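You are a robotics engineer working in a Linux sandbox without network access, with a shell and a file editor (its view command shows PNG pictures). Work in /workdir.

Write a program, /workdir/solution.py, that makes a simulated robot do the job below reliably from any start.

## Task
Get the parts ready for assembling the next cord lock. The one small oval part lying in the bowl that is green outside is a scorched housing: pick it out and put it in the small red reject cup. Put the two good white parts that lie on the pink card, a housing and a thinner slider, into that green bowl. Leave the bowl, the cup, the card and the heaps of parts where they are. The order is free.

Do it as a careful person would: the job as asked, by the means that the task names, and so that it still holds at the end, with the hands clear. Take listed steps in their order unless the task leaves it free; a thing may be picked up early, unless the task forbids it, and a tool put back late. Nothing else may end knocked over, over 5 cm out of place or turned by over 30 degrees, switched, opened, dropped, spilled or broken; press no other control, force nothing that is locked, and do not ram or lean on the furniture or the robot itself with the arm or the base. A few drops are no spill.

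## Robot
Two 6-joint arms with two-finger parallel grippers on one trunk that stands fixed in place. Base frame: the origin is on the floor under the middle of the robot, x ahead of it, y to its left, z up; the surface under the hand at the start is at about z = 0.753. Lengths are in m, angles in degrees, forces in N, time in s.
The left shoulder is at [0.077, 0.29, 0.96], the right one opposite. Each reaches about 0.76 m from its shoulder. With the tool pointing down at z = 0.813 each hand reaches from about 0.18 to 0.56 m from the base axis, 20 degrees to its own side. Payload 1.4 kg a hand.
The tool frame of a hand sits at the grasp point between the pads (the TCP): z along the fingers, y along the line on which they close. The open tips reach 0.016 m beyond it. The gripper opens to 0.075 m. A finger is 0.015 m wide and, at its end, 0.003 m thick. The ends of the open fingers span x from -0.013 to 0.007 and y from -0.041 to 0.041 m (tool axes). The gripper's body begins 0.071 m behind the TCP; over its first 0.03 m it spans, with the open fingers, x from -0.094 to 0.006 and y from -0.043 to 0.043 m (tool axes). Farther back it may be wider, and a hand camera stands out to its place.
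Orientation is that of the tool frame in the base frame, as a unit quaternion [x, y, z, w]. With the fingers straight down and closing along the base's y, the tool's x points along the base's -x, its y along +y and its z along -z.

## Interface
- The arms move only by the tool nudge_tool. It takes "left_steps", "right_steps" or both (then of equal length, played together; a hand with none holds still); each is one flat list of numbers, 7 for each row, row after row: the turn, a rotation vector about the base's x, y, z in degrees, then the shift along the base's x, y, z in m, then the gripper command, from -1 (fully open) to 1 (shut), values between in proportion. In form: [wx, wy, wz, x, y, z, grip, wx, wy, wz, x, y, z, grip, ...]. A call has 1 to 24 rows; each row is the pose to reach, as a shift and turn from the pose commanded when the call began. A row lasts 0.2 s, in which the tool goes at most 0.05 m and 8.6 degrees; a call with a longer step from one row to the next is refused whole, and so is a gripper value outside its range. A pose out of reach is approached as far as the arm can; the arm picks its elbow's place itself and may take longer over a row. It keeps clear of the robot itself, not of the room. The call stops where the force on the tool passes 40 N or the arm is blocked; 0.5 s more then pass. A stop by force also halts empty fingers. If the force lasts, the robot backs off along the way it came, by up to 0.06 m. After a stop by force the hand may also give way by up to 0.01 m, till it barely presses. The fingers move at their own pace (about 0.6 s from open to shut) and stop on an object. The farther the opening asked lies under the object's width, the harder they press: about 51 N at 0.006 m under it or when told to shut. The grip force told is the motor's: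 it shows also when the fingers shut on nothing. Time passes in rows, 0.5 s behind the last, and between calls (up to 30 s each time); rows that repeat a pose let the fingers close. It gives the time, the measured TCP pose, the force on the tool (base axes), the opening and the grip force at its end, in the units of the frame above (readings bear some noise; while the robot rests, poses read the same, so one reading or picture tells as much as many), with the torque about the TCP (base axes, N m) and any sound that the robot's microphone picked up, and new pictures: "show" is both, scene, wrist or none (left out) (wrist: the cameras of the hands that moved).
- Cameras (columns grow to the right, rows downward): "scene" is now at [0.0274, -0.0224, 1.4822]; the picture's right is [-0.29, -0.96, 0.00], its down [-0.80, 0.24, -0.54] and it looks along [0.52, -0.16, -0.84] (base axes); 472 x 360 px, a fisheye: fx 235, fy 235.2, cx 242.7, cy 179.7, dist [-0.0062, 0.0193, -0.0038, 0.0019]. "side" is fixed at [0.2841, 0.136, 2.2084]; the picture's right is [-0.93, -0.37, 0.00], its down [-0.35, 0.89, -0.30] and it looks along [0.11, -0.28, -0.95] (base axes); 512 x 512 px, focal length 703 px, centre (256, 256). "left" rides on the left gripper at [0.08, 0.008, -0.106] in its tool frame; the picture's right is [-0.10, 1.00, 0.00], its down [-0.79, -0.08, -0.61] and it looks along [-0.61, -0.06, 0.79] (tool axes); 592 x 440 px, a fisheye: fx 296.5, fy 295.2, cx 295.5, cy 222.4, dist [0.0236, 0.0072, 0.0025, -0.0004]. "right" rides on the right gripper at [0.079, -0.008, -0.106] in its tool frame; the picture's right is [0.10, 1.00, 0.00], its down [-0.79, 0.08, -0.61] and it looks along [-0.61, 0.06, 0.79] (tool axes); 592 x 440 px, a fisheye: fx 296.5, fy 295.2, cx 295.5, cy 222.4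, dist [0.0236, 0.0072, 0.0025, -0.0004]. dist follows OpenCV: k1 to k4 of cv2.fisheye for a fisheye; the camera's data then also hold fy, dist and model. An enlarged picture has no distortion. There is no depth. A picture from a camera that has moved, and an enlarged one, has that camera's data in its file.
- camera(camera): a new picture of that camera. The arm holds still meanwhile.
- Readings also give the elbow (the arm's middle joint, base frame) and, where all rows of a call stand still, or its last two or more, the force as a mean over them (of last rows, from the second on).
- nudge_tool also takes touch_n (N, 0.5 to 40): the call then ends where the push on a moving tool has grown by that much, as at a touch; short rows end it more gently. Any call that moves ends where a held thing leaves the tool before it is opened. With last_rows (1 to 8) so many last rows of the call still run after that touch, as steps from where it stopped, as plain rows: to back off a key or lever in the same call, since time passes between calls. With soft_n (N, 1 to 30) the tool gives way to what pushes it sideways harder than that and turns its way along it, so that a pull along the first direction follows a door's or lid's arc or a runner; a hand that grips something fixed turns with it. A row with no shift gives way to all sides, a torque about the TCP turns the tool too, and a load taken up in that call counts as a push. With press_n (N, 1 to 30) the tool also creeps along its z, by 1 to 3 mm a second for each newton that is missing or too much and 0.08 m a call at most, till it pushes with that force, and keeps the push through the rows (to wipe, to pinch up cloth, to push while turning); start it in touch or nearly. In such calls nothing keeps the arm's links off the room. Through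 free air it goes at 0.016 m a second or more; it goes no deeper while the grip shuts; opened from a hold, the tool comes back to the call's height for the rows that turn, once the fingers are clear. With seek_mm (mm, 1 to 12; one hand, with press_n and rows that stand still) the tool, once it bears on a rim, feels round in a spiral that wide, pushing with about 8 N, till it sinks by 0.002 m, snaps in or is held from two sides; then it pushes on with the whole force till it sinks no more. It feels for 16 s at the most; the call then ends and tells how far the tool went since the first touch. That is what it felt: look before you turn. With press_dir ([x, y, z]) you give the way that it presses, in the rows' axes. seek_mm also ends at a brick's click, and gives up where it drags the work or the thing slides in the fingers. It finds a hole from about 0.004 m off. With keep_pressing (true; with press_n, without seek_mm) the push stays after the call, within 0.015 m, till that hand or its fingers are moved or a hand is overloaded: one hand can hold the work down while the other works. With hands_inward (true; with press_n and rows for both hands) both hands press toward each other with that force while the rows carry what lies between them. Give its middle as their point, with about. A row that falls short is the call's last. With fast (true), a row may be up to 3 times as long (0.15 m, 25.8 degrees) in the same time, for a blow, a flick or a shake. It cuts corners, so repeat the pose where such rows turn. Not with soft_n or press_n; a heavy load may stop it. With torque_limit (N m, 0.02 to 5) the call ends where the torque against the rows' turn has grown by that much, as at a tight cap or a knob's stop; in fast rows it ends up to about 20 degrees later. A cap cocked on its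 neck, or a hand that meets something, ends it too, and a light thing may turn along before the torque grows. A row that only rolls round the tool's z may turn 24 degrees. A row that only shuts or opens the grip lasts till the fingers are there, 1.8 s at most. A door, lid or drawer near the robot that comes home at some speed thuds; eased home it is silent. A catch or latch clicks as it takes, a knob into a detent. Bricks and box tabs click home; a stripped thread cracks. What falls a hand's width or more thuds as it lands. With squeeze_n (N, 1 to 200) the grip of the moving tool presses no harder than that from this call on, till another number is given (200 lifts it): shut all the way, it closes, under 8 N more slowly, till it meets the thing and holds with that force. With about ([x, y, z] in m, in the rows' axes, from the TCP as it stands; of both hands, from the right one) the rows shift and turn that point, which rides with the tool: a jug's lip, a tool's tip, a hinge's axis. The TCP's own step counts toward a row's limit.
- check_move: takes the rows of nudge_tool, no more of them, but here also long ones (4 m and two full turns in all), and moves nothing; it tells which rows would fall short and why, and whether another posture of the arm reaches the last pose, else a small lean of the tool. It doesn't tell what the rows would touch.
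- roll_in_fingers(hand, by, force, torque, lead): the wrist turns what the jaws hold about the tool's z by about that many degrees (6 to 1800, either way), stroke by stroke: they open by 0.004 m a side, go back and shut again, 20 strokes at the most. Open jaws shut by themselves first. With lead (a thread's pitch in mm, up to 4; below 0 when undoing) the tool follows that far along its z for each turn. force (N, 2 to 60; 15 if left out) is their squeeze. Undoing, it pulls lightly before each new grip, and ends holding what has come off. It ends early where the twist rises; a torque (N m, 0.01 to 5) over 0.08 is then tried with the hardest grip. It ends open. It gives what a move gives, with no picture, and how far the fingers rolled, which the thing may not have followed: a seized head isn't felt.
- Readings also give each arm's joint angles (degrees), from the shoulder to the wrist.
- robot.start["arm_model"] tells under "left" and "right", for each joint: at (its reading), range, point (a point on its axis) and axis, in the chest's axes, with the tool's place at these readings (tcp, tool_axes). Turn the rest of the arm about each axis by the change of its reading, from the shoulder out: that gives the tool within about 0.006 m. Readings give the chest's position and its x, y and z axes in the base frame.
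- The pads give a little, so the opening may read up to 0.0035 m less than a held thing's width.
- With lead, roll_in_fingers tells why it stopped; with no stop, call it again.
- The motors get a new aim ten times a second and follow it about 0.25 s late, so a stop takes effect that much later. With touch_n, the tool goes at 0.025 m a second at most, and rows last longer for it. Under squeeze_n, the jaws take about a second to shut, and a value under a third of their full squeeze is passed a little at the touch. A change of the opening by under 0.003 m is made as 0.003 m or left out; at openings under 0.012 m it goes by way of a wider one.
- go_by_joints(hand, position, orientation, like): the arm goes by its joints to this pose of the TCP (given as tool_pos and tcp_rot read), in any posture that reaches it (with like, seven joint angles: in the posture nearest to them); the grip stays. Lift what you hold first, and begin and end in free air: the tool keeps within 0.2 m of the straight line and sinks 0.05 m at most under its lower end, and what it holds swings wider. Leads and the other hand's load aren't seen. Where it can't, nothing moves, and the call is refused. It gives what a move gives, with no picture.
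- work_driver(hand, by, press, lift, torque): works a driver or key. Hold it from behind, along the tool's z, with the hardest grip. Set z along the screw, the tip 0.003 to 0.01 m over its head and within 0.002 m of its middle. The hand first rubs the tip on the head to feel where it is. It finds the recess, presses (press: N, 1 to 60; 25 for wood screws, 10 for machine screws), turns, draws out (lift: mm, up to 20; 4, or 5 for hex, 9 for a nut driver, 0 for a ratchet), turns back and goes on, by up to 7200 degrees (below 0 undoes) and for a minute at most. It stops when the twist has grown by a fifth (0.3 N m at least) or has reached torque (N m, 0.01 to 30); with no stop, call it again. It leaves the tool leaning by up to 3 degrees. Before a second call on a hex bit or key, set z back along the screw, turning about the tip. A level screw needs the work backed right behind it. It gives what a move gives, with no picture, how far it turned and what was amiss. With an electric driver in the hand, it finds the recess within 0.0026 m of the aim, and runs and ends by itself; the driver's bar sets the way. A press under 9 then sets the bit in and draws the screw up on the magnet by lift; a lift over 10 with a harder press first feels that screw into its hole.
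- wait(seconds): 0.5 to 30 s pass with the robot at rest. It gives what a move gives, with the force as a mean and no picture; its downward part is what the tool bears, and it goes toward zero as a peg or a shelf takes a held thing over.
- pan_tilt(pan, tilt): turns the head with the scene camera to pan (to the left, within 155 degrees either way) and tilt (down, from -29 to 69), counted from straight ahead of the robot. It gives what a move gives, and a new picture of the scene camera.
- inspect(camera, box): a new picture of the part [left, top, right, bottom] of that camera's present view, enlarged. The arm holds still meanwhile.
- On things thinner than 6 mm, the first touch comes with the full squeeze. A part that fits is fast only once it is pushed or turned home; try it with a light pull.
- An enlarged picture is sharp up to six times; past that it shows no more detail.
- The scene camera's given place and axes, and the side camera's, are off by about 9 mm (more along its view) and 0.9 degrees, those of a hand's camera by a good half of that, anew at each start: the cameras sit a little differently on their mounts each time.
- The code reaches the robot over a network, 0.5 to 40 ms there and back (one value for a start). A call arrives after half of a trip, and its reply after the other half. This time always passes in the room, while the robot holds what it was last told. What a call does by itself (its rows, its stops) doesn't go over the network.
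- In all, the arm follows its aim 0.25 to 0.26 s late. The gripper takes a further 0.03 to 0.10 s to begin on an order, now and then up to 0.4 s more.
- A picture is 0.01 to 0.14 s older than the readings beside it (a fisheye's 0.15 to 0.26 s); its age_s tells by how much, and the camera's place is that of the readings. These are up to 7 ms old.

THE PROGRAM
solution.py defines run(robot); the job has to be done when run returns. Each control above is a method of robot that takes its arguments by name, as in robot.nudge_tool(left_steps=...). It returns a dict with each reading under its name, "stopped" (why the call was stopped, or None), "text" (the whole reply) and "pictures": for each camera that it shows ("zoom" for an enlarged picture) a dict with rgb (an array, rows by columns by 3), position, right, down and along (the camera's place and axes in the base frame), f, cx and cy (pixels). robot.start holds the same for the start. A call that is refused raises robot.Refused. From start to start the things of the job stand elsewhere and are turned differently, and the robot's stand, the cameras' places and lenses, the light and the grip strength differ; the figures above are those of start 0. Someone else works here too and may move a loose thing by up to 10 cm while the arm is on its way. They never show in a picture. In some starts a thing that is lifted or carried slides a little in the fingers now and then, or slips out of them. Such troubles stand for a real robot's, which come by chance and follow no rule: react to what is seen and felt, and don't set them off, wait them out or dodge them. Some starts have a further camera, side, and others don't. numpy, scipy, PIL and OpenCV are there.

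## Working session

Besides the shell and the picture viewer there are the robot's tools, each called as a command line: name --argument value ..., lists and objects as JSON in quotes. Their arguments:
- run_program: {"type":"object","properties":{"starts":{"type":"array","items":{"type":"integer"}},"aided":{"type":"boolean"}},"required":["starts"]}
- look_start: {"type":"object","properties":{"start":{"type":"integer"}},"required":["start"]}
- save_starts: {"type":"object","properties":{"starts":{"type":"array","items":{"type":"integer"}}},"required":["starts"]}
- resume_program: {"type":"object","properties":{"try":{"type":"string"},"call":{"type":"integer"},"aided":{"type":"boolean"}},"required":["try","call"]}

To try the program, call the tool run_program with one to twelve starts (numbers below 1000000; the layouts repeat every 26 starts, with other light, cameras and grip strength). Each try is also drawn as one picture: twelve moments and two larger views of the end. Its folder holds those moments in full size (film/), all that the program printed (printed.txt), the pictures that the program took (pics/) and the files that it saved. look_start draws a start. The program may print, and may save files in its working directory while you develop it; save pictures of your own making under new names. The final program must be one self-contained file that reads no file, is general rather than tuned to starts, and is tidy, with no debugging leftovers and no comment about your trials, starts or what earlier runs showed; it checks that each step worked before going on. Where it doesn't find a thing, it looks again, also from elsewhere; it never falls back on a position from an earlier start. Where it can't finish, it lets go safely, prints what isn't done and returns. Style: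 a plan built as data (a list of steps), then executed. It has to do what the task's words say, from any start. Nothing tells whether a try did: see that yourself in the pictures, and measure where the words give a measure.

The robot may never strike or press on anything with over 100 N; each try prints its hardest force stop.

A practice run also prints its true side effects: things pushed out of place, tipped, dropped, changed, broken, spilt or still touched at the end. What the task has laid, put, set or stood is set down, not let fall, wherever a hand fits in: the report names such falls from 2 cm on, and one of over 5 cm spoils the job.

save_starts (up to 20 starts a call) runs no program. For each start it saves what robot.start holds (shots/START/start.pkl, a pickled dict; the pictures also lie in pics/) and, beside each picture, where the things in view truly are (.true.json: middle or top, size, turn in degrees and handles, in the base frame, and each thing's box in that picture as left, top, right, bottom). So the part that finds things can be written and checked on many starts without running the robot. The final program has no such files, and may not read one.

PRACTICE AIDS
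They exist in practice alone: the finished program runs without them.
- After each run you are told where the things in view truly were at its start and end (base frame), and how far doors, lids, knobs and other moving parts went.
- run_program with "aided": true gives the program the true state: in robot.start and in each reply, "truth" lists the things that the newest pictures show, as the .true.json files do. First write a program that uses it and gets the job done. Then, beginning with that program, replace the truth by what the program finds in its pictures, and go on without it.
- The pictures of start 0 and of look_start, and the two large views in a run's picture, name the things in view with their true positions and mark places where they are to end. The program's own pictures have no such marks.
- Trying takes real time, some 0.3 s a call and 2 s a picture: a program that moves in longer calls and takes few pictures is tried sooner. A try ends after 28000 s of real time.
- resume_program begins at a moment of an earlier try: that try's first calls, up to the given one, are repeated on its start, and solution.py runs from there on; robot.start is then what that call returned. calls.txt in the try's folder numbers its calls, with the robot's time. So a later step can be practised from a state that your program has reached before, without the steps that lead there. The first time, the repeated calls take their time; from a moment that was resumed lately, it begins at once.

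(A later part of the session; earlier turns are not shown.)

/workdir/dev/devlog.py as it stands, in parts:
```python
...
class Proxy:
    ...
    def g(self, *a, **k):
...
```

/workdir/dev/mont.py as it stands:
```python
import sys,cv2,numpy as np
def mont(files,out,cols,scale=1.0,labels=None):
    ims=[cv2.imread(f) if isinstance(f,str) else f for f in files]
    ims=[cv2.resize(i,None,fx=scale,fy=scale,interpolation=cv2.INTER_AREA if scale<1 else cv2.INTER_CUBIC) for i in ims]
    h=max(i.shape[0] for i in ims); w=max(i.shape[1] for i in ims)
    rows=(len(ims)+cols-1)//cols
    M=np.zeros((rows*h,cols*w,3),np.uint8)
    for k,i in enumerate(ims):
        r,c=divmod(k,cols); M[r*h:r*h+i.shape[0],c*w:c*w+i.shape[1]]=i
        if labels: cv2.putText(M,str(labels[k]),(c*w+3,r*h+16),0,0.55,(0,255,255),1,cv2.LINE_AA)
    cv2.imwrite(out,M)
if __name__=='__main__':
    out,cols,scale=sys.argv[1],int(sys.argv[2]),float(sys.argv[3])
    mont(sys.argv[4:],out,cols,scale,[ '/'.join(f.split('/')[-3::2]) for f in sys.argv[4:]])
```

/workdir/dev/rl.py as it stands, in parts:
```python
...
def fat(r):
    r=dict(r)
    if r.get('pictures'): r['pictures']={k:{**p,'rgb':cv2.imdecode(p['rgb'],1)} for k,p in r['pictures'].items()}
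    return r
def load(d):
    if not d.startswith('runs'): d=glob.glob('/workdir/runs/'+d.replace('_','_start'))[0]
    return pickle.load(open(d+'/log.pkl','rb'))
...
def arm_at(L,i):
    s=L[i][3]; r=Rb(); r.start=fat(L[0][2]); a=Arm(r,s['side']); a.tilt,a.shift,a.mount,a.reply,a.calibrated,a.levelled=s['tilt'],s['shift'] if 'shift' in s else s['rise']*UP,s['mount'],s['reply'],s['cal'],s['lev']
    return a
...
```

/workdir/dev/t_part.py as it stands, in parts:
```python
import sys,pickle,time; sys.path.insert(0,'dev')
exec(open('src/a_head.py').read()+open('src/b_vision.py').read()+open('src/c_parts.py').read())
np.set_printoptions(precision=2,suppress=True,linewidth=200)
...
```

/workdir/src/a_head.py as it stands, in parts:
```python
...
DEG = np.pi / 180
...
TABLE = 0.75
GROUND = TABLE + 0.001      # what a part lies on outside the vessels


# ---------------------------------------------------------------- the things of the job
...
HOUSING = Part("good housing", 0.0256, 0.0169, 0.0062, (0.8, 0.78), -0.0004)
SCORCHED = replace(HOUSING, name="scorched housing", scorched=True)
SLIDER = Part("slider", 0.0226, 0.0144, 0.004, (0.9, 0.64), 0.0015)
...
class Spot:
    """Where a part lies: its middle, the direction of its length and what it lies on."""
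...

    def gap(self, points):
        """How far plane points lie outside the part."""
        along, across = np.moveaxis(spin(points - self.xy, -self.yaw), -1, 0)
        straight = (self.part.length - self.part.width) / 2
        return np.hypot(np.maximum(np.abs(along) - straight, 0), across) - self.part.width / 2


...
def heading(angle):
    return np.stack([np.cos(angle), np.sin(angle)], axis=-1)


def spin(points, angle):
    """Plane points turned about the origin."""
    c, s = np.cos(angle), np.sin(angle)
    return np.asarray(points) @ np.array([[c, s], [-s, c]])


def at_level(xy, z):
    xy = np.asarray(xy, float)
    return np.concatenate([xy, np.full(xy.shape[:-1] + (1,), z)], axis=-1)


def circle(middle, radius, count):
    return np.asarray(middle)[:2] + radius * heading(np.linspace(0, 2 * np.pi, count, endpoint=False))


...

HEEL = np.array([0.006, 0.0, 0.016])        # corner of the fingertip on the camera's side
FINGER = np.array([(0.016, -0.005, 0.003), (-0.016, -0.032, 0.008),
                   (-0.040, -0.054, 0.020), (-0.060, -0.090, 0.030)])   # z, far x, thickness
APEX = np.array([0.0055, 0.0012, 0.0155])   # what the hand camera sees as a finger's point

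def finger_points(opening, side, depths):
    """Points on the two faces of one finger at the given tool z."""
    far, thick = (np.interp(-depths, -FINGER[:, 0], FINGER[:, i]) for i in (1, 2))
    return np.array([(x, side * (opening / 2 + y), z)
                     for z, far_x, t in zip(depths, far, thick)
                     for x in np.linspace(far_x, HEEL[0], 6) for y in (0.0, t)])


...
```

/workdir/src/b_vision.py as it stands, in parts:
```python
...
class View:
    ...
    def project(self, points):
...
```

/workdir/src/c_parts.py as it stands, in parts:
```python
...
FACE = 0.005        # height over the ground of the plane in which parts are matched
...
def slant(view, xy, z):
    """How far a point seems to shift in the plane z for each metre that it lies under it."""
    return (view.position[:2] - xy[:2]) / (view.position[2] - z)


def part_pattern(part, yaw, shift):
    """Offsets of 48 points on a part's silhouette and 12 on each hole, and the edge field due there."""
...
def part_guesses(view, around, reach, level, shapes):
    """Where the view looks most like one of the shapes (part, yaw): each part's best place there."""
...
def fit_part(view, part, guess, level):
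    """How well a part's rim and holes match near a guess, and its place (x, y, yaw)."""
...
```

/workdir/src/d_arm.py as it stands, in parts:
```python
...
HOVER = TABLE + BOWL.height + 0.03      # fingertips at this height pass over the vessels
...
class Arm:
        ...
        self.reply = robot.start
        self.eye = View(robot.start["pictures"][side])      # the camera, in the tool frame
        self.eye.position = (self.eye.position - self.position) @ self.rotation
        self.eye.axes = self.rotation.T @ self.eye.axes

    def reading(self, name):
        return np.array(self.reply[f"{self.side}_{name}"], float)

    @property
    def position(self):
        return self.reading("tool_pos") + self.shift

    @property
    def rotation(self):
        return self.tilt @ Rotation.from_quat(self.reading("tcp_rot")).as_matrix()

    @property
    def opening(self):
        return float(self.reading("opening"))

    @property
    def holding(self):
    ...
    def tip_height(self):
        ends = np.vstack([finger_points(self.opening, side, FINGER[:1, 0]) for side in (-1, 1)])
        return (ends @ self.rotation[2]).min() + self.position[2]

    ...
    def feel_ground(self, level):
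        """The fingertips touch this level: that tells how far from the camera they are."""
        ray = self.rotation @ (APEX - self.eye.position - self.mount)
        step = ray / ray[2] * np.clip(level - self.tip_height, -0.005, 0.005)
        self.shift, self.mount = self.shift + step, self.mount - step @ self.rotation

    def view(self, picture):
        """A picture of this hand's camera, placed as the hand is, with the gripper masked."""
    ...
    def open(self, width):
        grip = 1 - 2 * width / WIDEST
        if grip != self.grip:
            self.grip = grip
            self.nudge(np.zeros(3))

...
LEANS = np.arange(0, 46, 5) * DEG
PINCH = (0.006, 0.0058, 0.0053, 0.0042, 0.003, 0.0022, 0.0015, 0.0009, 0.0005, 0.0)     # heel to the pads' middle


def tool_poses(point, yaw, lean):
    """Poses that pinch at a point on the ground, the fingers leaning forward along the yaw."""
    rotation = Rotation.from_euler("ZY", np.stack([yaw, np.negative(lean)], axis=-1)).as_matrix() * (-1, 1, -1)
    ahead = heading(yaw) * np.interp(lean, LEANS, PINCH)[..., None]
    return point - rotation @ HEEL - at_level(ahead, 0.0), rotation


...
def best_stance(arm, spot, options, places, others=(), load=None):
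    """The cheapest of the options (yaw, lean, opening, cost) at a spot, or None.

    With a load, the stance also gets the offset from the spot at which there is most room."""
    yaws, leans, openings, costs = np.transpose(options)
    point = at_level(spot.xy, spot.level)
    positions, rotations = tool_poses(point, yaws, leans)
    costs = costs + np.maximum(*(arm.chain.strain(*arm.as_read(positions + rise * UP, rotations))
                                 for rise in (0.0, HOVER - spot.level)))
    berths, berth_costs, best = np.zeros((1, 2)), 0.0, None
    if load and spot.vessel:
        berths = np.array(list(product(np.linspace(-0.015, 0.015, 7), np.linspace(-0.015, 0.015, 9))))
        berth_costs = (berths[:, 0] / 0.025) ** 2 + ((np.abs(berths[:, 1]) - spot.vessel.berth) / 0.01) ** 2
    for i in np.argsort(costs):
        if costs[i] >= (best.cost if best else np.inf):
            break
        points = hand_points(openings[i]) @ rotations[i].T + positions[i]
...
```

View /workdir/dev/m1.png

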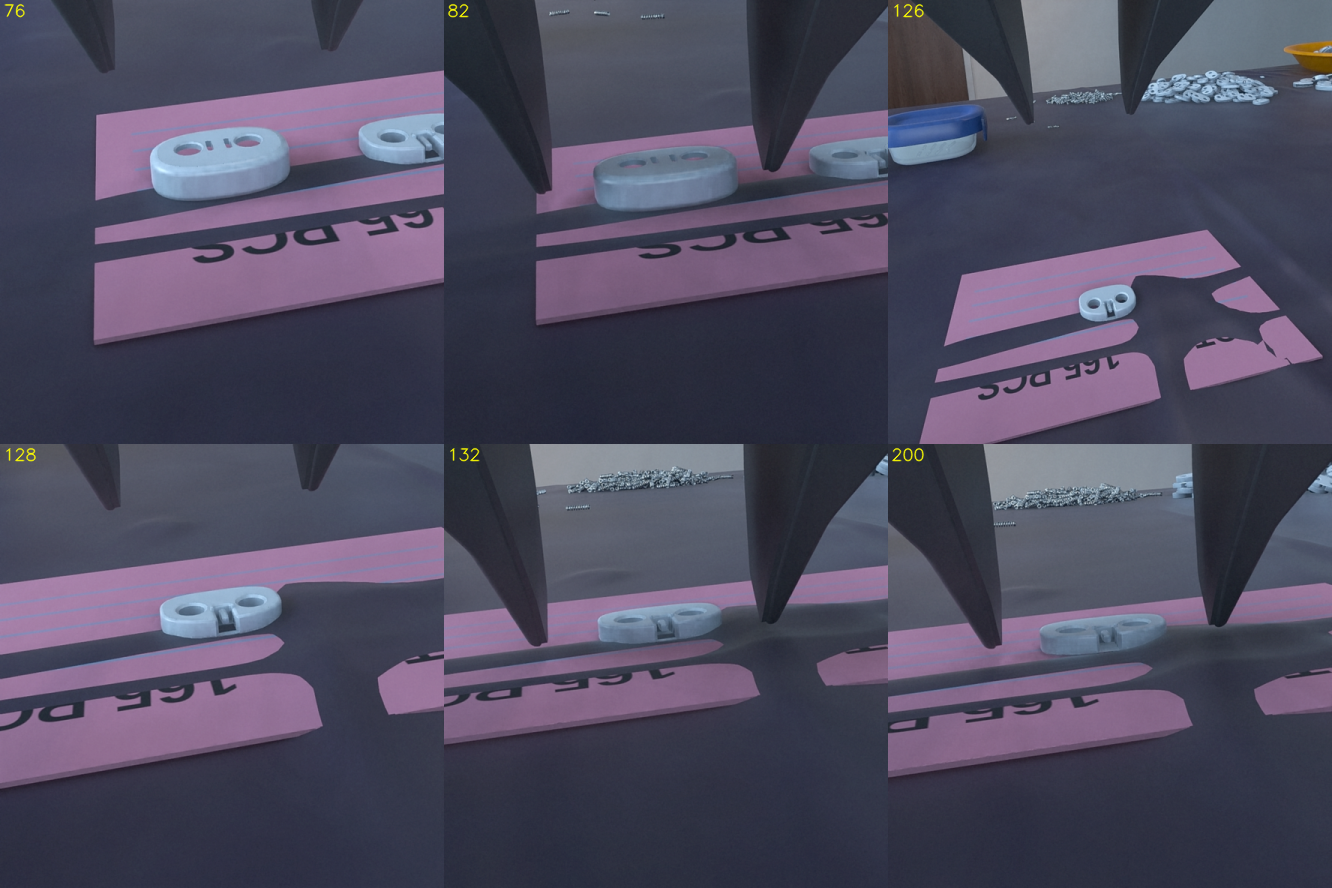

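```bash
cd /workdir; python - <<'P'
def sub(f,a,b):
    s=open(f).read(); assert s.count(a)==1,(f,a); open(f,'w').write(s.replace(a,b))
f='src/a_head.py'
sub(f,"GROUND = TABLE + 0.001      # what a part lies on outside the vessels\n","GROUND = TABLE + 0.001      # what a part lies on outside the vessels\nCLOTH = TABLE + 0.0033      # where the cloth stops a fingertip\n")
sub(f,'''    def gap(self, points):''','''    @property
    def stop(self):
        """The height at which a fingertip meets the ground here."""
        return max(self.level, CLOTH)

    def gap(self, points):''')
sub(f,'''HEEL = np.array([0.006, 0.0, 0.016])        # corner of the fingertip on the camera's side
''','''HEEL = np.array([0.0043, 0.0, 0.0143])      # middle of the fingertip's round corner on the camera's side
TOE = np.array([-0.0039, 0.0, 0.0143])      # and of its other one
ROUNDING = 0.0017
''')
sub(f,"for x in np.linspace(far_x, HEEL[0], 6)","for x in np.linspace(far_x, HEEL[0] + ROUNDING, 6)")
sub(f,"APEX = np.array([0.0055, 0.0012, 0.0155])","APEX = np.array([0.0057, 0.0012, 0.0152])")
f='src/d_arm.py'
sub(f,'''        ends = np.vstack([finger_points(self.opening, side, FINGER[:1, 0]) for side in (-1, 1)])
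        return (ends @ self.rotation[2]).min() + self.position[2]''','''        upward = self.rotation[2]
        return self.position[2] + min(HEEL @ upward, TOE @ upward) - abs(upward[1]) * self.opening / 2 - ROUNDING''')
sub(f,'''PINCH = (0.006, 0.0058, 0.0053, 0.0042, 0.003, 0.0022, 0.0015, 0.0009, 0.0005, 0.0)     # heel to the pads' middle
''','''PINCH = ((0, 5 * DEG, 10 * DEG, 30 * DEG), (0.0035, 0.002, 0.001, 0.0))     # by lean: heel to the lowest grip
''')
sub(f,'''    ahead = heading(yaw) * np.interp(lean, LEANS, PINCH)[..., None]
    return point - rotation @ HEEL - at_level(ahead, 0.0), rotation''','''    ahead = heading(yaw) * np.interp(lean, *PINCH)[..., None]
    return point - rotation @ HEEL - at_level(ahead, -ROUNDING), rotation''')
sub(f,"    point = at_level(spot.xy, spot.level)\n","    point = at_level(spot.xy, spot.stop)\n")
sub(f,"for rise in (0.0, HOVER - spot.level)))","for rise in (0.0, HOVER - spot.stop)))")
P
cat > dev/t_track.py <<'P'
from rl import *
def cases(runs):
    for r in runs:
        L=load(r)
        for i in range(len(L)):
            s=L[i][3]
            if s and 'track' in s and L[i][0]=='inspect':
                a=arm_at(L,i); xy,reach,level=s['near']; part={p.name:p for p in (HOUSING,SCORCHED,SLIDER)}[s['track'][0]]
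                touch=a.tip_height-level<0.004
                if touch and r<'016': a.feel_ground(max(level,CLOTH))
                pic=list(fat(L[i][2])['pictures'].values())[0]; v=a.view(pic); v.cloth=s['cloth']
                yield r,i,a,v,Spot(part,xy,s['track'][1],level),touch,pic['rgb'][...,::-1].copy()
if __name__=='__main__':
    ims=[];lab=[]
    for r,i,a,v,spot,touch,im in cases(sys.argv[1].split(',')):
        shapes = [(spot.part, spot.yaw + s * DEG) for s in range(-20, 21, 10)]
        fits=sorted([fit_part(v,spot.part,g[spot.part],spot.level) for g in part_guesses(v,spot.xy,0.012,spot.level,shapes)],key=lambda f:-f[0])
        lean=np.arccos(-a.rotation[2,2])/DEG; yaw=np.arctan2(*(-a.rotation[1::-1, 0]))
        heel=(a.position+a.rotation@HEEL)[:2]
        print(r,i,spot.part.name[:6],'T' if touch else 'h','%.0f'%lean,*['%.2f %s'%(sc,np.round(spin(pl[:2]-heel,-yaw)*1000,1)) for sc,pl in fits])
        if str(i) in sys.argv[2:] and fits:
            pl=fits[0][1]; off,_=part_pattern(spot.part,pl[2],slant(v,pl,spot.level+FACE)); im=cv2.resize(im,None,fx=2,fy=2,interpolation=cv2.INTER_CUBIC)
            P=v.project(at_level(off+pl[:2],spot.level+FACE))*2+0.5
            for p in P: cv2.circle(im,tuple(np.round(p).astype(int)),1,(0,0,255),-1)
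            c=P.mean(0).astype(int); ims.append(im[max(c[1]-200,0):c[1]+200,max(c[0]-300,0):c[0]+300]); lab.append(i)
    if ims: mont(ims,'/workdir/dev/m1.png',2,1.0,lab)
P
cd dev; python t_track.py 008_11 82 128 132 200
```

```text
008_11 21 scorch h 1 1.18 [-0.5  0.2]
008_11 28 scorch T 0 0.89 [4.4 1.3] 0.56 [15.   2.6]
008_11 76 good h h 40 1.22 [-0.9  0.9]
008_11 82 good h T 40 0.97 [-0.6 -1.6]
008_11 94 good h T 40 1.03 [ 4.7 -2.3]
008_11 128 slider h 45 0.90 [-7.3  0. ]
008_11 132 slider T 44 0.64 [ 4.  -1.2]
008_11 149 slider h 45 0.88 [-7.3  1.9]
008_11 153 slider T 44 0.69 [ 8.6 -3.5]
008_11 169 slider h 45 0.83 [-5.9  1.7]
008_11 175 slider T 45 0.62 [1.8 0.8]
008_11 192 slider h 45 0.63 [-2.9  1.1]
008_11 200 slider T 45 0.51 [0.2 1.1]
008_11 217 slider h 46 0.78 [-5.7  2.2]
008_11 224 slider T 46
008_11 235 slider T 46
```

View /workdir/dev/m1.png

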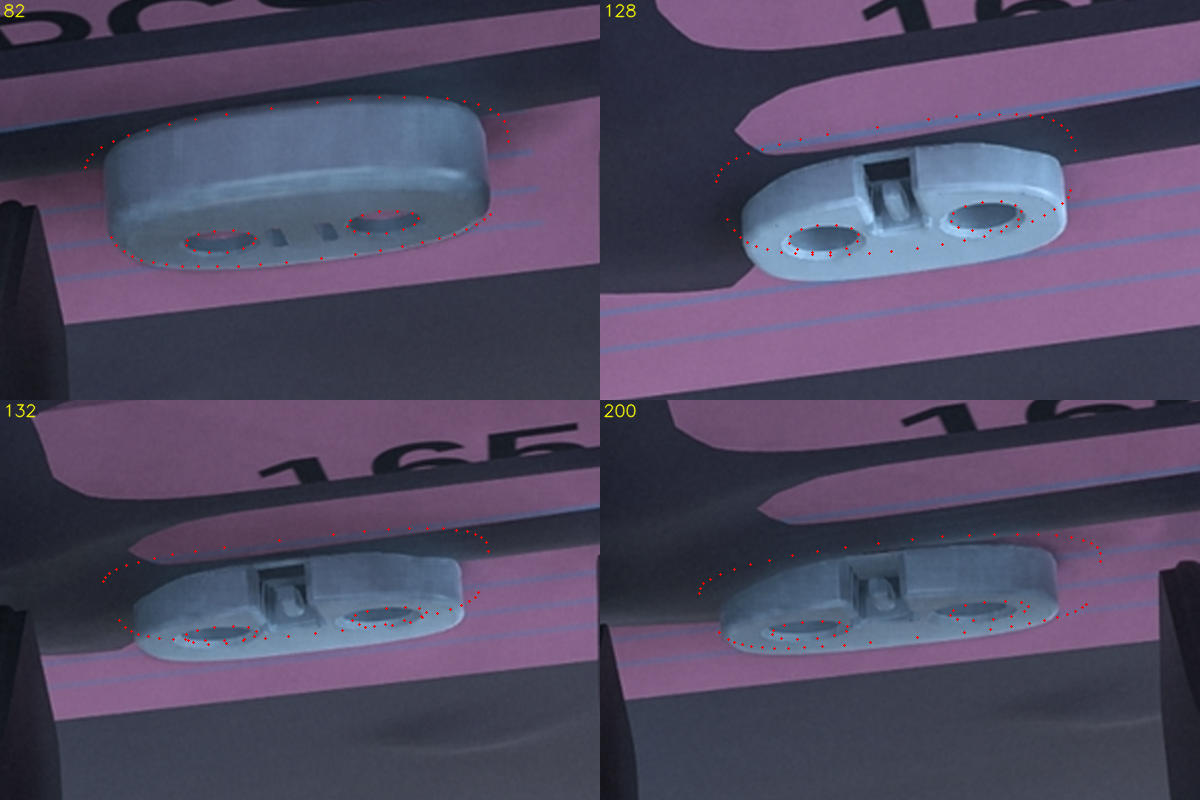

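```bash
cd /workdir && ls && wc -l src/* && cat src/a_head.py src/b_vision.py
```

```text
dev
pics
runs
shots
solution.py
src
start0
  190 src/a_head.py
  281 src/b_vision.py
  146 src/c_parts.py
  343 src/d_arm.py
  380 src/e_job.py
 1340 total
"""Get the parts ready for the next cord lock.

The scorched housing goes from the green bowl into the red cup; the good housing and the
slider go from the pink card into the bowl.  The arms' readings are off by millimetres and
degrees, so every picture of a hand camera is levelled on the rims and the card's edges, and
the parts are measured in it against the fingertips.  Lengths are in m, angles in radians.
"""
import copy
from dataclasses import dataclass, replace
from functools import cache
from itertools import product

import cv2
import numpy as np
from scipy.ndimage import map_coordinates, uniform_filter1d
from scipy.optimize import least_squares, minimize
from scipy.spatial.transform import Rotation

DEG = np.pi / 180
UP = np.array([0.0, 0.0, 1.0])
TABLE = 0.75
GROUND = TABLE + 0.001      # what a part lies on outside the vessels
CLOTH = TABLE + 0.0033      # where the cloth stops a fingertip


# ---------------------------------------------------------------- the things of the job

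@dataclass(frozen=True)
class Vessel:
    """A round vessel, white inside.  Heights count from the table."""
    name: str
    radius: float          # of the white inside, at the rim
    height: float
    floor: float
    floor_radius: float
    wall: tuple            # middle line of the wall as (radius, height) points
    hue: tuple             # direction of the outside's colour in (red, blue) tone
    berth: float           # how far aside of the middle a part is laid, to leave room for another


@dataclass(frozen=True)
class Card:
    name: str
    length: float
    width: float
    height: float


@dataclass(frozen=True)
class Part:
    """A flat oval part with two cord holes."""
    name: str
    length: float
    width: float
    height: float
    roundness: tuple       # of its two long sides: 1 for an ellipse, less for squarer corners
    hole_shift: float      # of the holes, toward the first of these sides
    scorched: bool = False


BOWL = Vessel("green bowl", 0.0614, 0.050, 0.008, 0.026,
              ((0.028, 0.006), (0.046, 0.022), (0.061, 0.048)), (-0.7, -0.7), 0.01)
CUP = Vessel("red cup", 0.0381, 0.0365, 0.007, 0.031,
             ((0.035, 0.002), (0.037, 0.034)), (1.0, 0.0), 0.0)
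CARD = Card("pink card", 0.1267, 0.076, 0.001)
HOUSING = Part("good housing", 0.0256, 0.0169, 0.0062, (0.8, 0.78), -0.0004)
SCORCHED = replace(HOUSING, name="scorched housing", scorched=True)
SLIDER = Part("slider", 0.0226, 0.0144, 0.004, (0.9, 0.64), 0.0015)
REJECT = replace(SLIDER, name="earlier reject")
VESSELS = (BOWL, CUP)
LANDMARKS = (BOWL, CUP, CARD)
HOLE_RADIUS, HOLE_OFFSET = 0.0024, 0.0056


@dataclass(frozen=True)
class Spot:
    """Where a part lies: its middle, the direction of its length and what it lies on."""
    part: Part
    xy: np.ndarray
    yaw: float
    level: float
    vessel: Vessel = None
    score: float = 0.0

    @property
    def stop(self):
        """The height at which a fingertip meets the ground here."""
        return max(self.level, CLOTH)

    def gap(self, points):
        """How far plane points lie outside the part."""
        along, across = np.moveaxis(spin(points - self.xy, -self.yaw), -1, 0)
        straight = (self.part.length - self.part.width) / 2
        return np.hypot(np.maximum(np.abs(along) - straight, 0), across) - self.part.width / 2


# ---------------------------------------------------------------- geometry

def turn(vector):
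    return Rotation.from_rotvec(vector).as_matrix()


def turn_vector(matrix):
    return Rotation.from_matrix(matrix).as_rotvec()


def heading(angle):
    return np.stack([np.cos(angle), np.sin(angle)], axis=-1)


def spin(points, angle):
    """Plane points turned about the origin."""
    c, s = np.cos(angle), np.sin(angle)
    return np.asarray(points) @ np.array([[c, s], [-s, c]])


def at_level(xy, z):
    xy = np.asarray(xy, float)
    return np.concatenate([xy, np.full(xy.shape[:-1] + (1,), z)], axis=-1)


def circle(middle, radius, count):
    return np.asarray(middle)[:2] + radius * heading(np.linspace(0, 2 * np.pi, count, endpoint=False))


def distance(a, b):
    return float(np.linalg.norm(np.asarray(a)[:2] - np.asarray(b)[:2]))


def unit(vectors):
    return vectors / (np.linalg.norm(vectors, axis=-1, keepdims=True) + 1e-12)


def oval(part, count=48, inset=0.0):
    """Outline of a part, its length along x."""
    ring = heading(np.linspace(0, 2 * np.pi, count, endpoint=False))
    power = np.where(ring[:, 1:] > 0, *part.roundness)
    return np.sign(ring) * np.abs(ring) ** power * (np.array([part.length, part.width]) / 2 - inset)


def outline(thing, place):
    """Points on a vessel's rim or the card's edge at place (x, y, yaw), with inward normals."""
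    if isinstance(thing, Vessel):
        inward = -heading(np.linspace(0, 2 * np.pi, int(thing.radius * 1300), endpoint=False))
        points = -inward * thing.radius
    else:
        half = np.array([thing.length, thing.width]) / 2
        points, inward = [], []
        for normal in np.array([(1, 0), (-1, 0), (0, 1), (0, -1)]):
            edge = half * np.abs(normal[::-1])
            for share in np.linspace(-0.94, 0.94, int(edge.max() * 500)):
                points.append(-normal * half + share * edge)
                inward.append(normal)
        points, inward = spin(points, place[2]), spin(inward, place[2])
    return at_level(points + place[:2], TABLE + thing.height), at_level(inward, 0.0)


# ---------------------------------------------------------------- the gripper's shape (tool frame)

HEEL = np.array([0.0043, 0.0, 0.0143])      # middle of the fingertip's round corner on the camera's side
TOE = np.array([-0.0039, 0.0, 0.0143])      # and of its other one
ROUNDING = 0.0017
FINGER = np.array([(0.016, -0.005, 0.003), (-0.016, -0.032, 0.008),
                   (-0.040, -0.054, 0.020), (-0.060, -0.090, 0.030)])   # z, far x, thickness
APEX = np.array([0.0057, 0.0012, 0.0152])   # what the hand camera sees as a finger's point


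def finger_points(opening, side, depths):
    """Points on the two faces of one finger at the given tool z."""
    far, thick = (np.interp(-depths, -FINGER[:, 0], FINGER[:, i]) for i in (1, 2))
    return np.array([(x, side * (opening / 2 + y), z)
                     for z, far_x, t in zip(depths, far, thick)
                     for x in np.linspace(far_x, HEEL[0] + ROUNDING, 6) for y in (0.0, t)])


def box_points(low, high, count=5):
    axes = [np.linspace(a, b, count) for a, b in zip(low, high)]
    return np.stack(np.meshgrid(*axes), axis=-1).reshape(-1, 3)


BODY = box_points((-0.094, -0.050, -0.105), (0.006, 0.050, -0.062))
CAMERA_POD = box_points((0.060, -0.026, -0.130), (0.104, 0.026, -0.094), 4)


@cache
def hand_points(opening):
    depths = np.arange(FINGER[0, 0], FINGER[-1, 0], -0.004)
    return np.vstack([finger_points(opening, side, depths) for side in (-1, 1)] + [BODY, CAMERA_POD])


# ---------------------------------------------------------------- pictures

class View:
    """A picture with its camera's place and lens."""

    def __init__(self, picture):
        self.rgb = cv2.GaussianBlur(np.asarray(picture["rgb"], np.float32)[..., :3], (0, 0), 0.6)
        self.position = np.array(picture["position"], float)
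        axes = np.array([picture["right"], picture["down"], picture["along"]], float)
        self.axes = Rotation.from_matrix(axes.T).as_matrix()
        self.focal = np.array([picture["f"], picture.get("fy", picture["f"])], float)
        self.centre = np.array([picture["cx"], picture["cy"]], float)
        self.dist = np.array(picture["dist"]) if picture.get("model") == "fisheye" else None
        self.pivot = self.position
        self.clear = (cv2.blur(self.rgb.max(axis=2), (5, 5)) > 8).astype(np.uint8)
        self.clear = cv2.erode(self.clear, np.ones((5, 5), np.uint8), borderValue=0)
        self.cloth = np.zeros(3)

    def project(self, points):
        local = (np.asarray(points) - self.position) @ self.axes
        flat, depth = local[..., :2], local[..., 2:]
        if self.dist is None:
            return flat / np.maximum(depth, 1e-3) * self.focal + self.centre
        angle = np.arctan2(np.linalg.norm(flat, axis=-1, keepdims=True), depth)
        bent = angle * (1 + np.polyval([*self.dist[::-1], 0], np.minimum(angle, 1.6) ** 2))
        return unit(flat) * bent * self.focal + self.centre

    def corrected(self, error):
        """The view after a tilt (about x and y, round its pivot) and a rise."""
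        view, tilt = copy.copy(self), turn([error[0], error[1], 0.0])
        view.pivot = self.pivot + error[2] * UP
        view.position = view.pivot + tilt @ (self.position - self.pivot)
        view.axes = tilt @ self.axes
        return view

    def hide(self, points, margin):
        """Mark what the convex body of these points covers."""
        hull = cv2.convexHull(np.clip(self.project(points), -3000, 3000).astype(np.int32))
        cv2.fillPoly(self.clear, [hull], 0)
        cv2.polylines(self.clear, [hull], True, 0, 2 * margin)

    def sees(self, pixels):
        return map_coordinates(self.clear, [pixels[..., 1], pixels[..., 0]], order=0) > 0

    def tones(self, rgb):
        """Redness, blueness and brightness as logarithms, counted from the table cloth's."""
        red, green, blue = np.moveaxis(np.log(rgb + 4.0), -1, 0)
        return np.stack([red - green, blue - green, green], axis=-1) - self.cloth

    def tones_at(self, pixels):
        where = [pixels[..., 1], pixels[..., 0]]
        return self.tones(np.stack([map_coordinates(self.rgb[..., i], where, order=1, mode="nearest")
                                    for i in range(3)], axis=-1))

    def balance(self, around):
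        """Take the cloth's colour from the purple, darker part of the table round a point."""
        self.cloth = np.zeros(3)
        top = TopView(self, around, 0.2, TABLE, 0.005)
        tones = top.tones[top.valid]
        if len(tones) > 50:
            tones = tones[tones[:, 2] <= np.percentile(tones[:, 2], 70)]
            self.cloth = np.median(tones[tones[:, 1] >= np.percentile(tones[:, 1], 40)], axis=0)
        return self


class TopView:
    """A square of one level as seen from above; columns go along x, rows along y."""

    def __init__(self, view, middle, half, level, step):
        offsets = np.arange(-half, half + step / 2, step)
        self.step = step
        self.grid = np.stack(np.meshgrid(offsets, offsets), axis=-1) + np.asarray(middle)[:2]
        pixels = np.clip(view.project(at_level(self.grid, level)), -9999, 9999).astype(np.float32)
        self.valid = view.sees(pixels)
        rgb = view.rgb
        if self.valid.any():
            stride = np.median(np.minimum(*(np.linalg.norm(np.gradient(pixels, axis=i), axis=-1)
                                            for i in (0, 1)))[self.valid])
            if stride > 1.5:
                rgb = cv2.GaussianBlur(rgb, (0, 0), 0.35 * float(stride))
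        rgb = cv2.remap(rgb, pixels, None, cv2.INTER_LINEAR, borderMode=cv2.BORDER_REPLICATE)
        self.tones = view.tones(rgb).astype(np.float32)

    def slopes(self, image, blur):
        """Gradient of an image of this square, per millimetre."""
        smooth = cv2.GaussianBlur(image, (0, 0), max(blur / self.step, 0.5))
        along_y, along_x = np.gradient(smooth, self.step * 1000)
        return np.stack([along_x, along_y], axis=-1) * self.valid[..., None]

    def gather(self, field, offsets, weights):
        """For every cell, the weighted sum of the field's channels at offsets from it."""
        reach = int(np.abs(offsets).max() / self.step) + 2
        cells = offsets / self.step + reach
        corner = np.floor(cells).astype(int)
        kernel = np.zeros((2 * reach + 1, 2 * reach + 1, field.shape[2]), np.float32)
        for shift in ((0, 0), (0, 1), (1, 0), (1, 1)):
            share = np.prod(1 - np.abs(cells - corner - shift), axis=1, keepdims=True)
            np.add.at(kernel, (corner[:, 1] + shift[1], corner[:, 0] + shift[0]), share * weights)
        return sum(cv2.filter2D(np.ascontiguousarray(field[..., i], np.float32), -1,
                                np.ascontiguousarray(kernel[..., i]), borderType=cv2.BORDER_CONSTANT)
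                   for i in range(field.shape[2]))

    def peaks(self, score, least, apart, most):
        """Cells (row, column) of the highest separate peaks."""
        score, found = score.copy(), []
        while len(found) < most and score.max() > least:
            found.append(np.unravel_index(score.argmax(), score.shape))
            score[np.linalg.norm(self.grid - self.grid[found[-1]], axis=-1) < apart] = -1
        return found


def frame(view, points):
    """A square box in the view's picture round the points; None if they lie outside."""
    pixels, size = view.project(points), np.array(view.rgb.shape[1::-1])
    low, high = np.clip(pixels.min(axis=0), 0, size), np.clip(pixels.max(axis=0), 0, size)
    if (high - low).min() < 12:
        return None
    side = np.clip((high - low).max(), size[0] / 6, size[1])
    corner = np.clip((low + high - side) / 2, 0, size - side)
    return [int(value) for value in (*corner, *(corner + side))]


def whiteness(tones):
    """Brightness of the dimmer of red and green: low for the cloth and for both outsides."""
    return tones[..., 2] + np.minimum(tones[..., 0] + 0.1, 0)


def pinkness(tones):
    red, blue, bright = np.moveaxis(tones, -1, 0)
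    return (red > 0.15) & (red < 0.62) & (np.abs(blue) < 0.22) & (bright > 0.3)


# ---------------------------------------------------------------- finding the bowl, cup and card

def vessel_guesses(view, vessel, around, reach):
    """Places where a bright ring of the vessel's size shows at the height of its rim."""
    top = TopView(view, around, reach + vessel.radius, TABLE + vessel.height, 0.002)
    slopes = top.slopes(whiteness(top.tones), 0.002)
    field = slopes / (np.linalg.norm(slopes, axis=-1, keepdims=True) + 0.03)
    ring = heading(np.linspace(0, 2 * np.pi, 120, endpoint=False))
    score = np.max([top.gather(field, ring * vessel.radius * scale, -ring / len(ring))
                    for scale in (0.86, 0.93, 1.0, 1.07, 1.14)], axis=0)
    return [np.append(top.grid[cell], 0.0) for cell in top.peaks(score, 0.2, vessel.radius / 2, 5)]


def card_guesses(view, around, reach):
    """Places of the card that fit the largest pink patches."""
    top = TopView(view, around, reach + CARD.length / 2, TABLE + CARD.height, 0.0015)
    pink = (pinkness(top.tones) & top.valid).astype(np.uint8)
    pink = cv2.morphologyEx(pink, cv2.MORPH_OPEN, np.ones((3, 3), np.uint8))
    count, labels = cv2.connectedComponents(cv2.dilate(pink, np.ones((15, 15), np.uint8)))
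    patches = sorted((top.grid[(labels == i) & (pink > 0)] for i in range(1, count)), key=len)
    guesses = []
    for patch in patches[:-3:-1]:
        if len(patch) * top.step ** 2 < 0.15 * CARD.length * CARD.width:
            continue
        middle, size, angle = cv2.minAreaRect((patch * 1000).astype(np.float32))
        size, yaw = np.array(size) / 1000, angle * DEG
        options = [(yaw, size), (yaw + np.pi / 2, size[::-1])]
        for yaw, size in sorted(options, key=lambda option: -option[1][0]):
            slack = (np.array([CARD.length, CARD.width]) - size) / 2
            if slack.min() < -0.016:
                continue
            shifts = [(-s, s) if s > 0.008 else (0.0,) for s in slack]
            guesses += [np.append(np.array(middle) / 1000 + spin((a, b), yaw), yaw)
                        for a in shifts[0] for b in shifts[1]]
    return guesses


def trace_edges(view, thing, place, span):
    """Seek the thing's edge up to span (m) to both sides of its outline.

    Gives which points are in view, which have an edge, its pixels and the inward direction."""
    points, inward = outline(thing, place)
    pixels = view.project(points)
    along = unit(view.project(points + 0.001 * np.cross(UP, inward)) - pixels)
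    across = along[:, ::-1] * [1, -1]
    scale = np.sum((view.project(points + 0.001 * inward) - pixels) * across, axis=1)
    across *= np.sign(scale)[:, None]
    width = np.clip(np.abs(scale) * span * 1000, 2.5, 30)
    steps = np.arange(-np.ceil(width.max()) - 2, np.ceil(width.max()) + 2.25, 0.5)
    probes = pixels[:, None] + steps[:, None] * across[:, None]
    tones = view.tones_at(probes)
    value = np.exp(tones[..., 0] + tones[..., 2] if thing is CARD else whiteness(tones))
    rise = (value[:, 4:] - value[:, :-4]) * (np.abs(steps[2:-2]) <= width[:, None])
    rise *= view.sees(probes)[:, 2:-2]
    if thing is CARD:
        rise *= np.roll(pinkness(tones), -4, axis=1)[:, 2:-2]
    rows, best = np.arange(len(rise)), np.clip(rise.argmax(axis=1), 1, rise.shape[1] - 2)
    before, peak, after = (rise[rows, best + i] for i in (-1, 0, 1))
    offset = steps[2:-2][best] + np.clip((after - before) / (4 * (2 * peak - before - after) + 1e-6), -0.5, 0.5)
    seen = view.sees(pixels)
    return seen, seen & (peak > 0.22), pixels + offset[:, None] * across, across


def fit_landmarks(view, places, doubt, spans, error=(0.0, 0.0, 0.0)):
    """Fit the things' places, and the view's tilt and height, to the edges in the picture.

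    doubt tells how far tilt and height may be off.  Gives the view's error, the places and,
    for each thing, the shares of its outline that lie on an edge and that are in view."""
    things = list(places)
    start = np.concatenate([error] + [places[thing] for thing in things])
    scale = np.concatenate([doubt] + [(0.1, 0.1, 1.0)] * len(things))
    anchor = np.concatenate([np.zeros(3), start[3:]])

    def misses(values):
        moved = view.corrected(values[:3])
        return [np.sum((moved.project(outline(thing, place)[0][found]) - pixels[found]) * across[found], axis=1)
                for thing, place, (_, found, pixels, across) in zip(things, values[3:].reshape(-1, 3), edges)]

    def residuals(values):
        soft = max(0.5, span * 300)
        robust = [np.sign(m) * np.sqrt(np.log1p((m / soft) ** 2)) * soft / 1.2 for m in misses(values)]
        return np.concatenate(robust + [(values - anchor) / scale])

    values = start
    for span in spans:
        moved = view.corrected(values[:3])
        edges = [trace_edges(moved, thing, place, span)
                 for thing, place in zip(things, values[3:].reshape(-1, 3))]
        values = least_squares(residuals, values, x_scale=scale, max_nfev=8, ftol=1e-3).x
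    shares = {thing: (np.sum(np.abs(miss) < 1.2) / len(seen), seen.mean())
              for thing, miss, (seen, *_) in zip(things, misses(values), edges)}
    return values[:3], dict(zip(things, values[3:].reshape(-1, 3))), shares


def outside_colour(view, vessel, place):
    """How strongly the vessel's own colour shows on and just under its rim."""
    points, inward = outline(vessel, place)
    probes = np.stack([view.project(points - inward * out - UP * down)
                       for out, down in ((0.0005, 0), (0.0012, 0.002), (0.001, 0.005), (0, 0.009))], axis=1)
    strength = (view.tones_at(probes)[..., :2] @ np.array(vessel.hue)) * view.sees(probes)
    return np.percentile(strength.max(axis=1), 85)


def find_landmark(view, thing, around, reach, doubt, last=None):
    """The thing's place and the view's error that goes with it, or None."""

    def attempt(guess, spans):
        error, places, shares = fit_landmarks(view, {thing: guess}, doubt, spans)
        on_edge, in_view = shares[thing]
        if on_edge < 0.33 or on_edge < 0.55 * in_view or np.abs(error / doubt).max() > 4:
            return None
        if thing is not CARD and outside_colour(view.corrected(error), thing, places[thing]) < 0.45:
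            return None
        return places[thing], error, on_edge / in_view

    best = None if last is None else attempt(last, (0.008, 0.004, 0.002))
    if best and best[2] > 0.7:
        return best[:2]
    guesses = card_guesses(view, around, reach) if thing is CARD else vessel_guesses(view, thing, around, reach)
    for guess in guesses:
        found = attempt(guess, (0.012, 0.007, 0.004, 0.002))
        if found and (best is None or found[2] > best[2]):
            best = found
        if best and best[2] > 0.7:
            break
    return best and best[:2]


def find_landmarks(view, known, around, doubt):
    """The view's error and the places of those landmarks that it shows."""
    found = {}
    for thing in LANDMARKS:
        last = known.get(thing)
        middle, reach = (around, 0.32) if last is None else (last[:2], 0.14)
        result = find_landmark(view, thing, middle, reach, doubt, last)
        if result:
            found[thing] = result
    if not found:
        return np.zeros(3), {}
    error = np.mean([error for _, error in found.values()], axis=0)
    moved, places = view.corrected(error), {}
    for thing, (place, own_error) in found.items():
        own, middle = view.corrected(own_error), at_level(place[:2], TABLE + thing.height)
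        ray = moved.axes @ own.axes.T @ (middle - own.position)
        places[thing] = np.append((moved.position + ray * (middle[2] - moved.position[2]) / ray[2])[:2], place[2])
    error, places, _ = fit_landmarks(view, places, doubt, (0.005, 0.003, 0.002), error)
    return error, places
```

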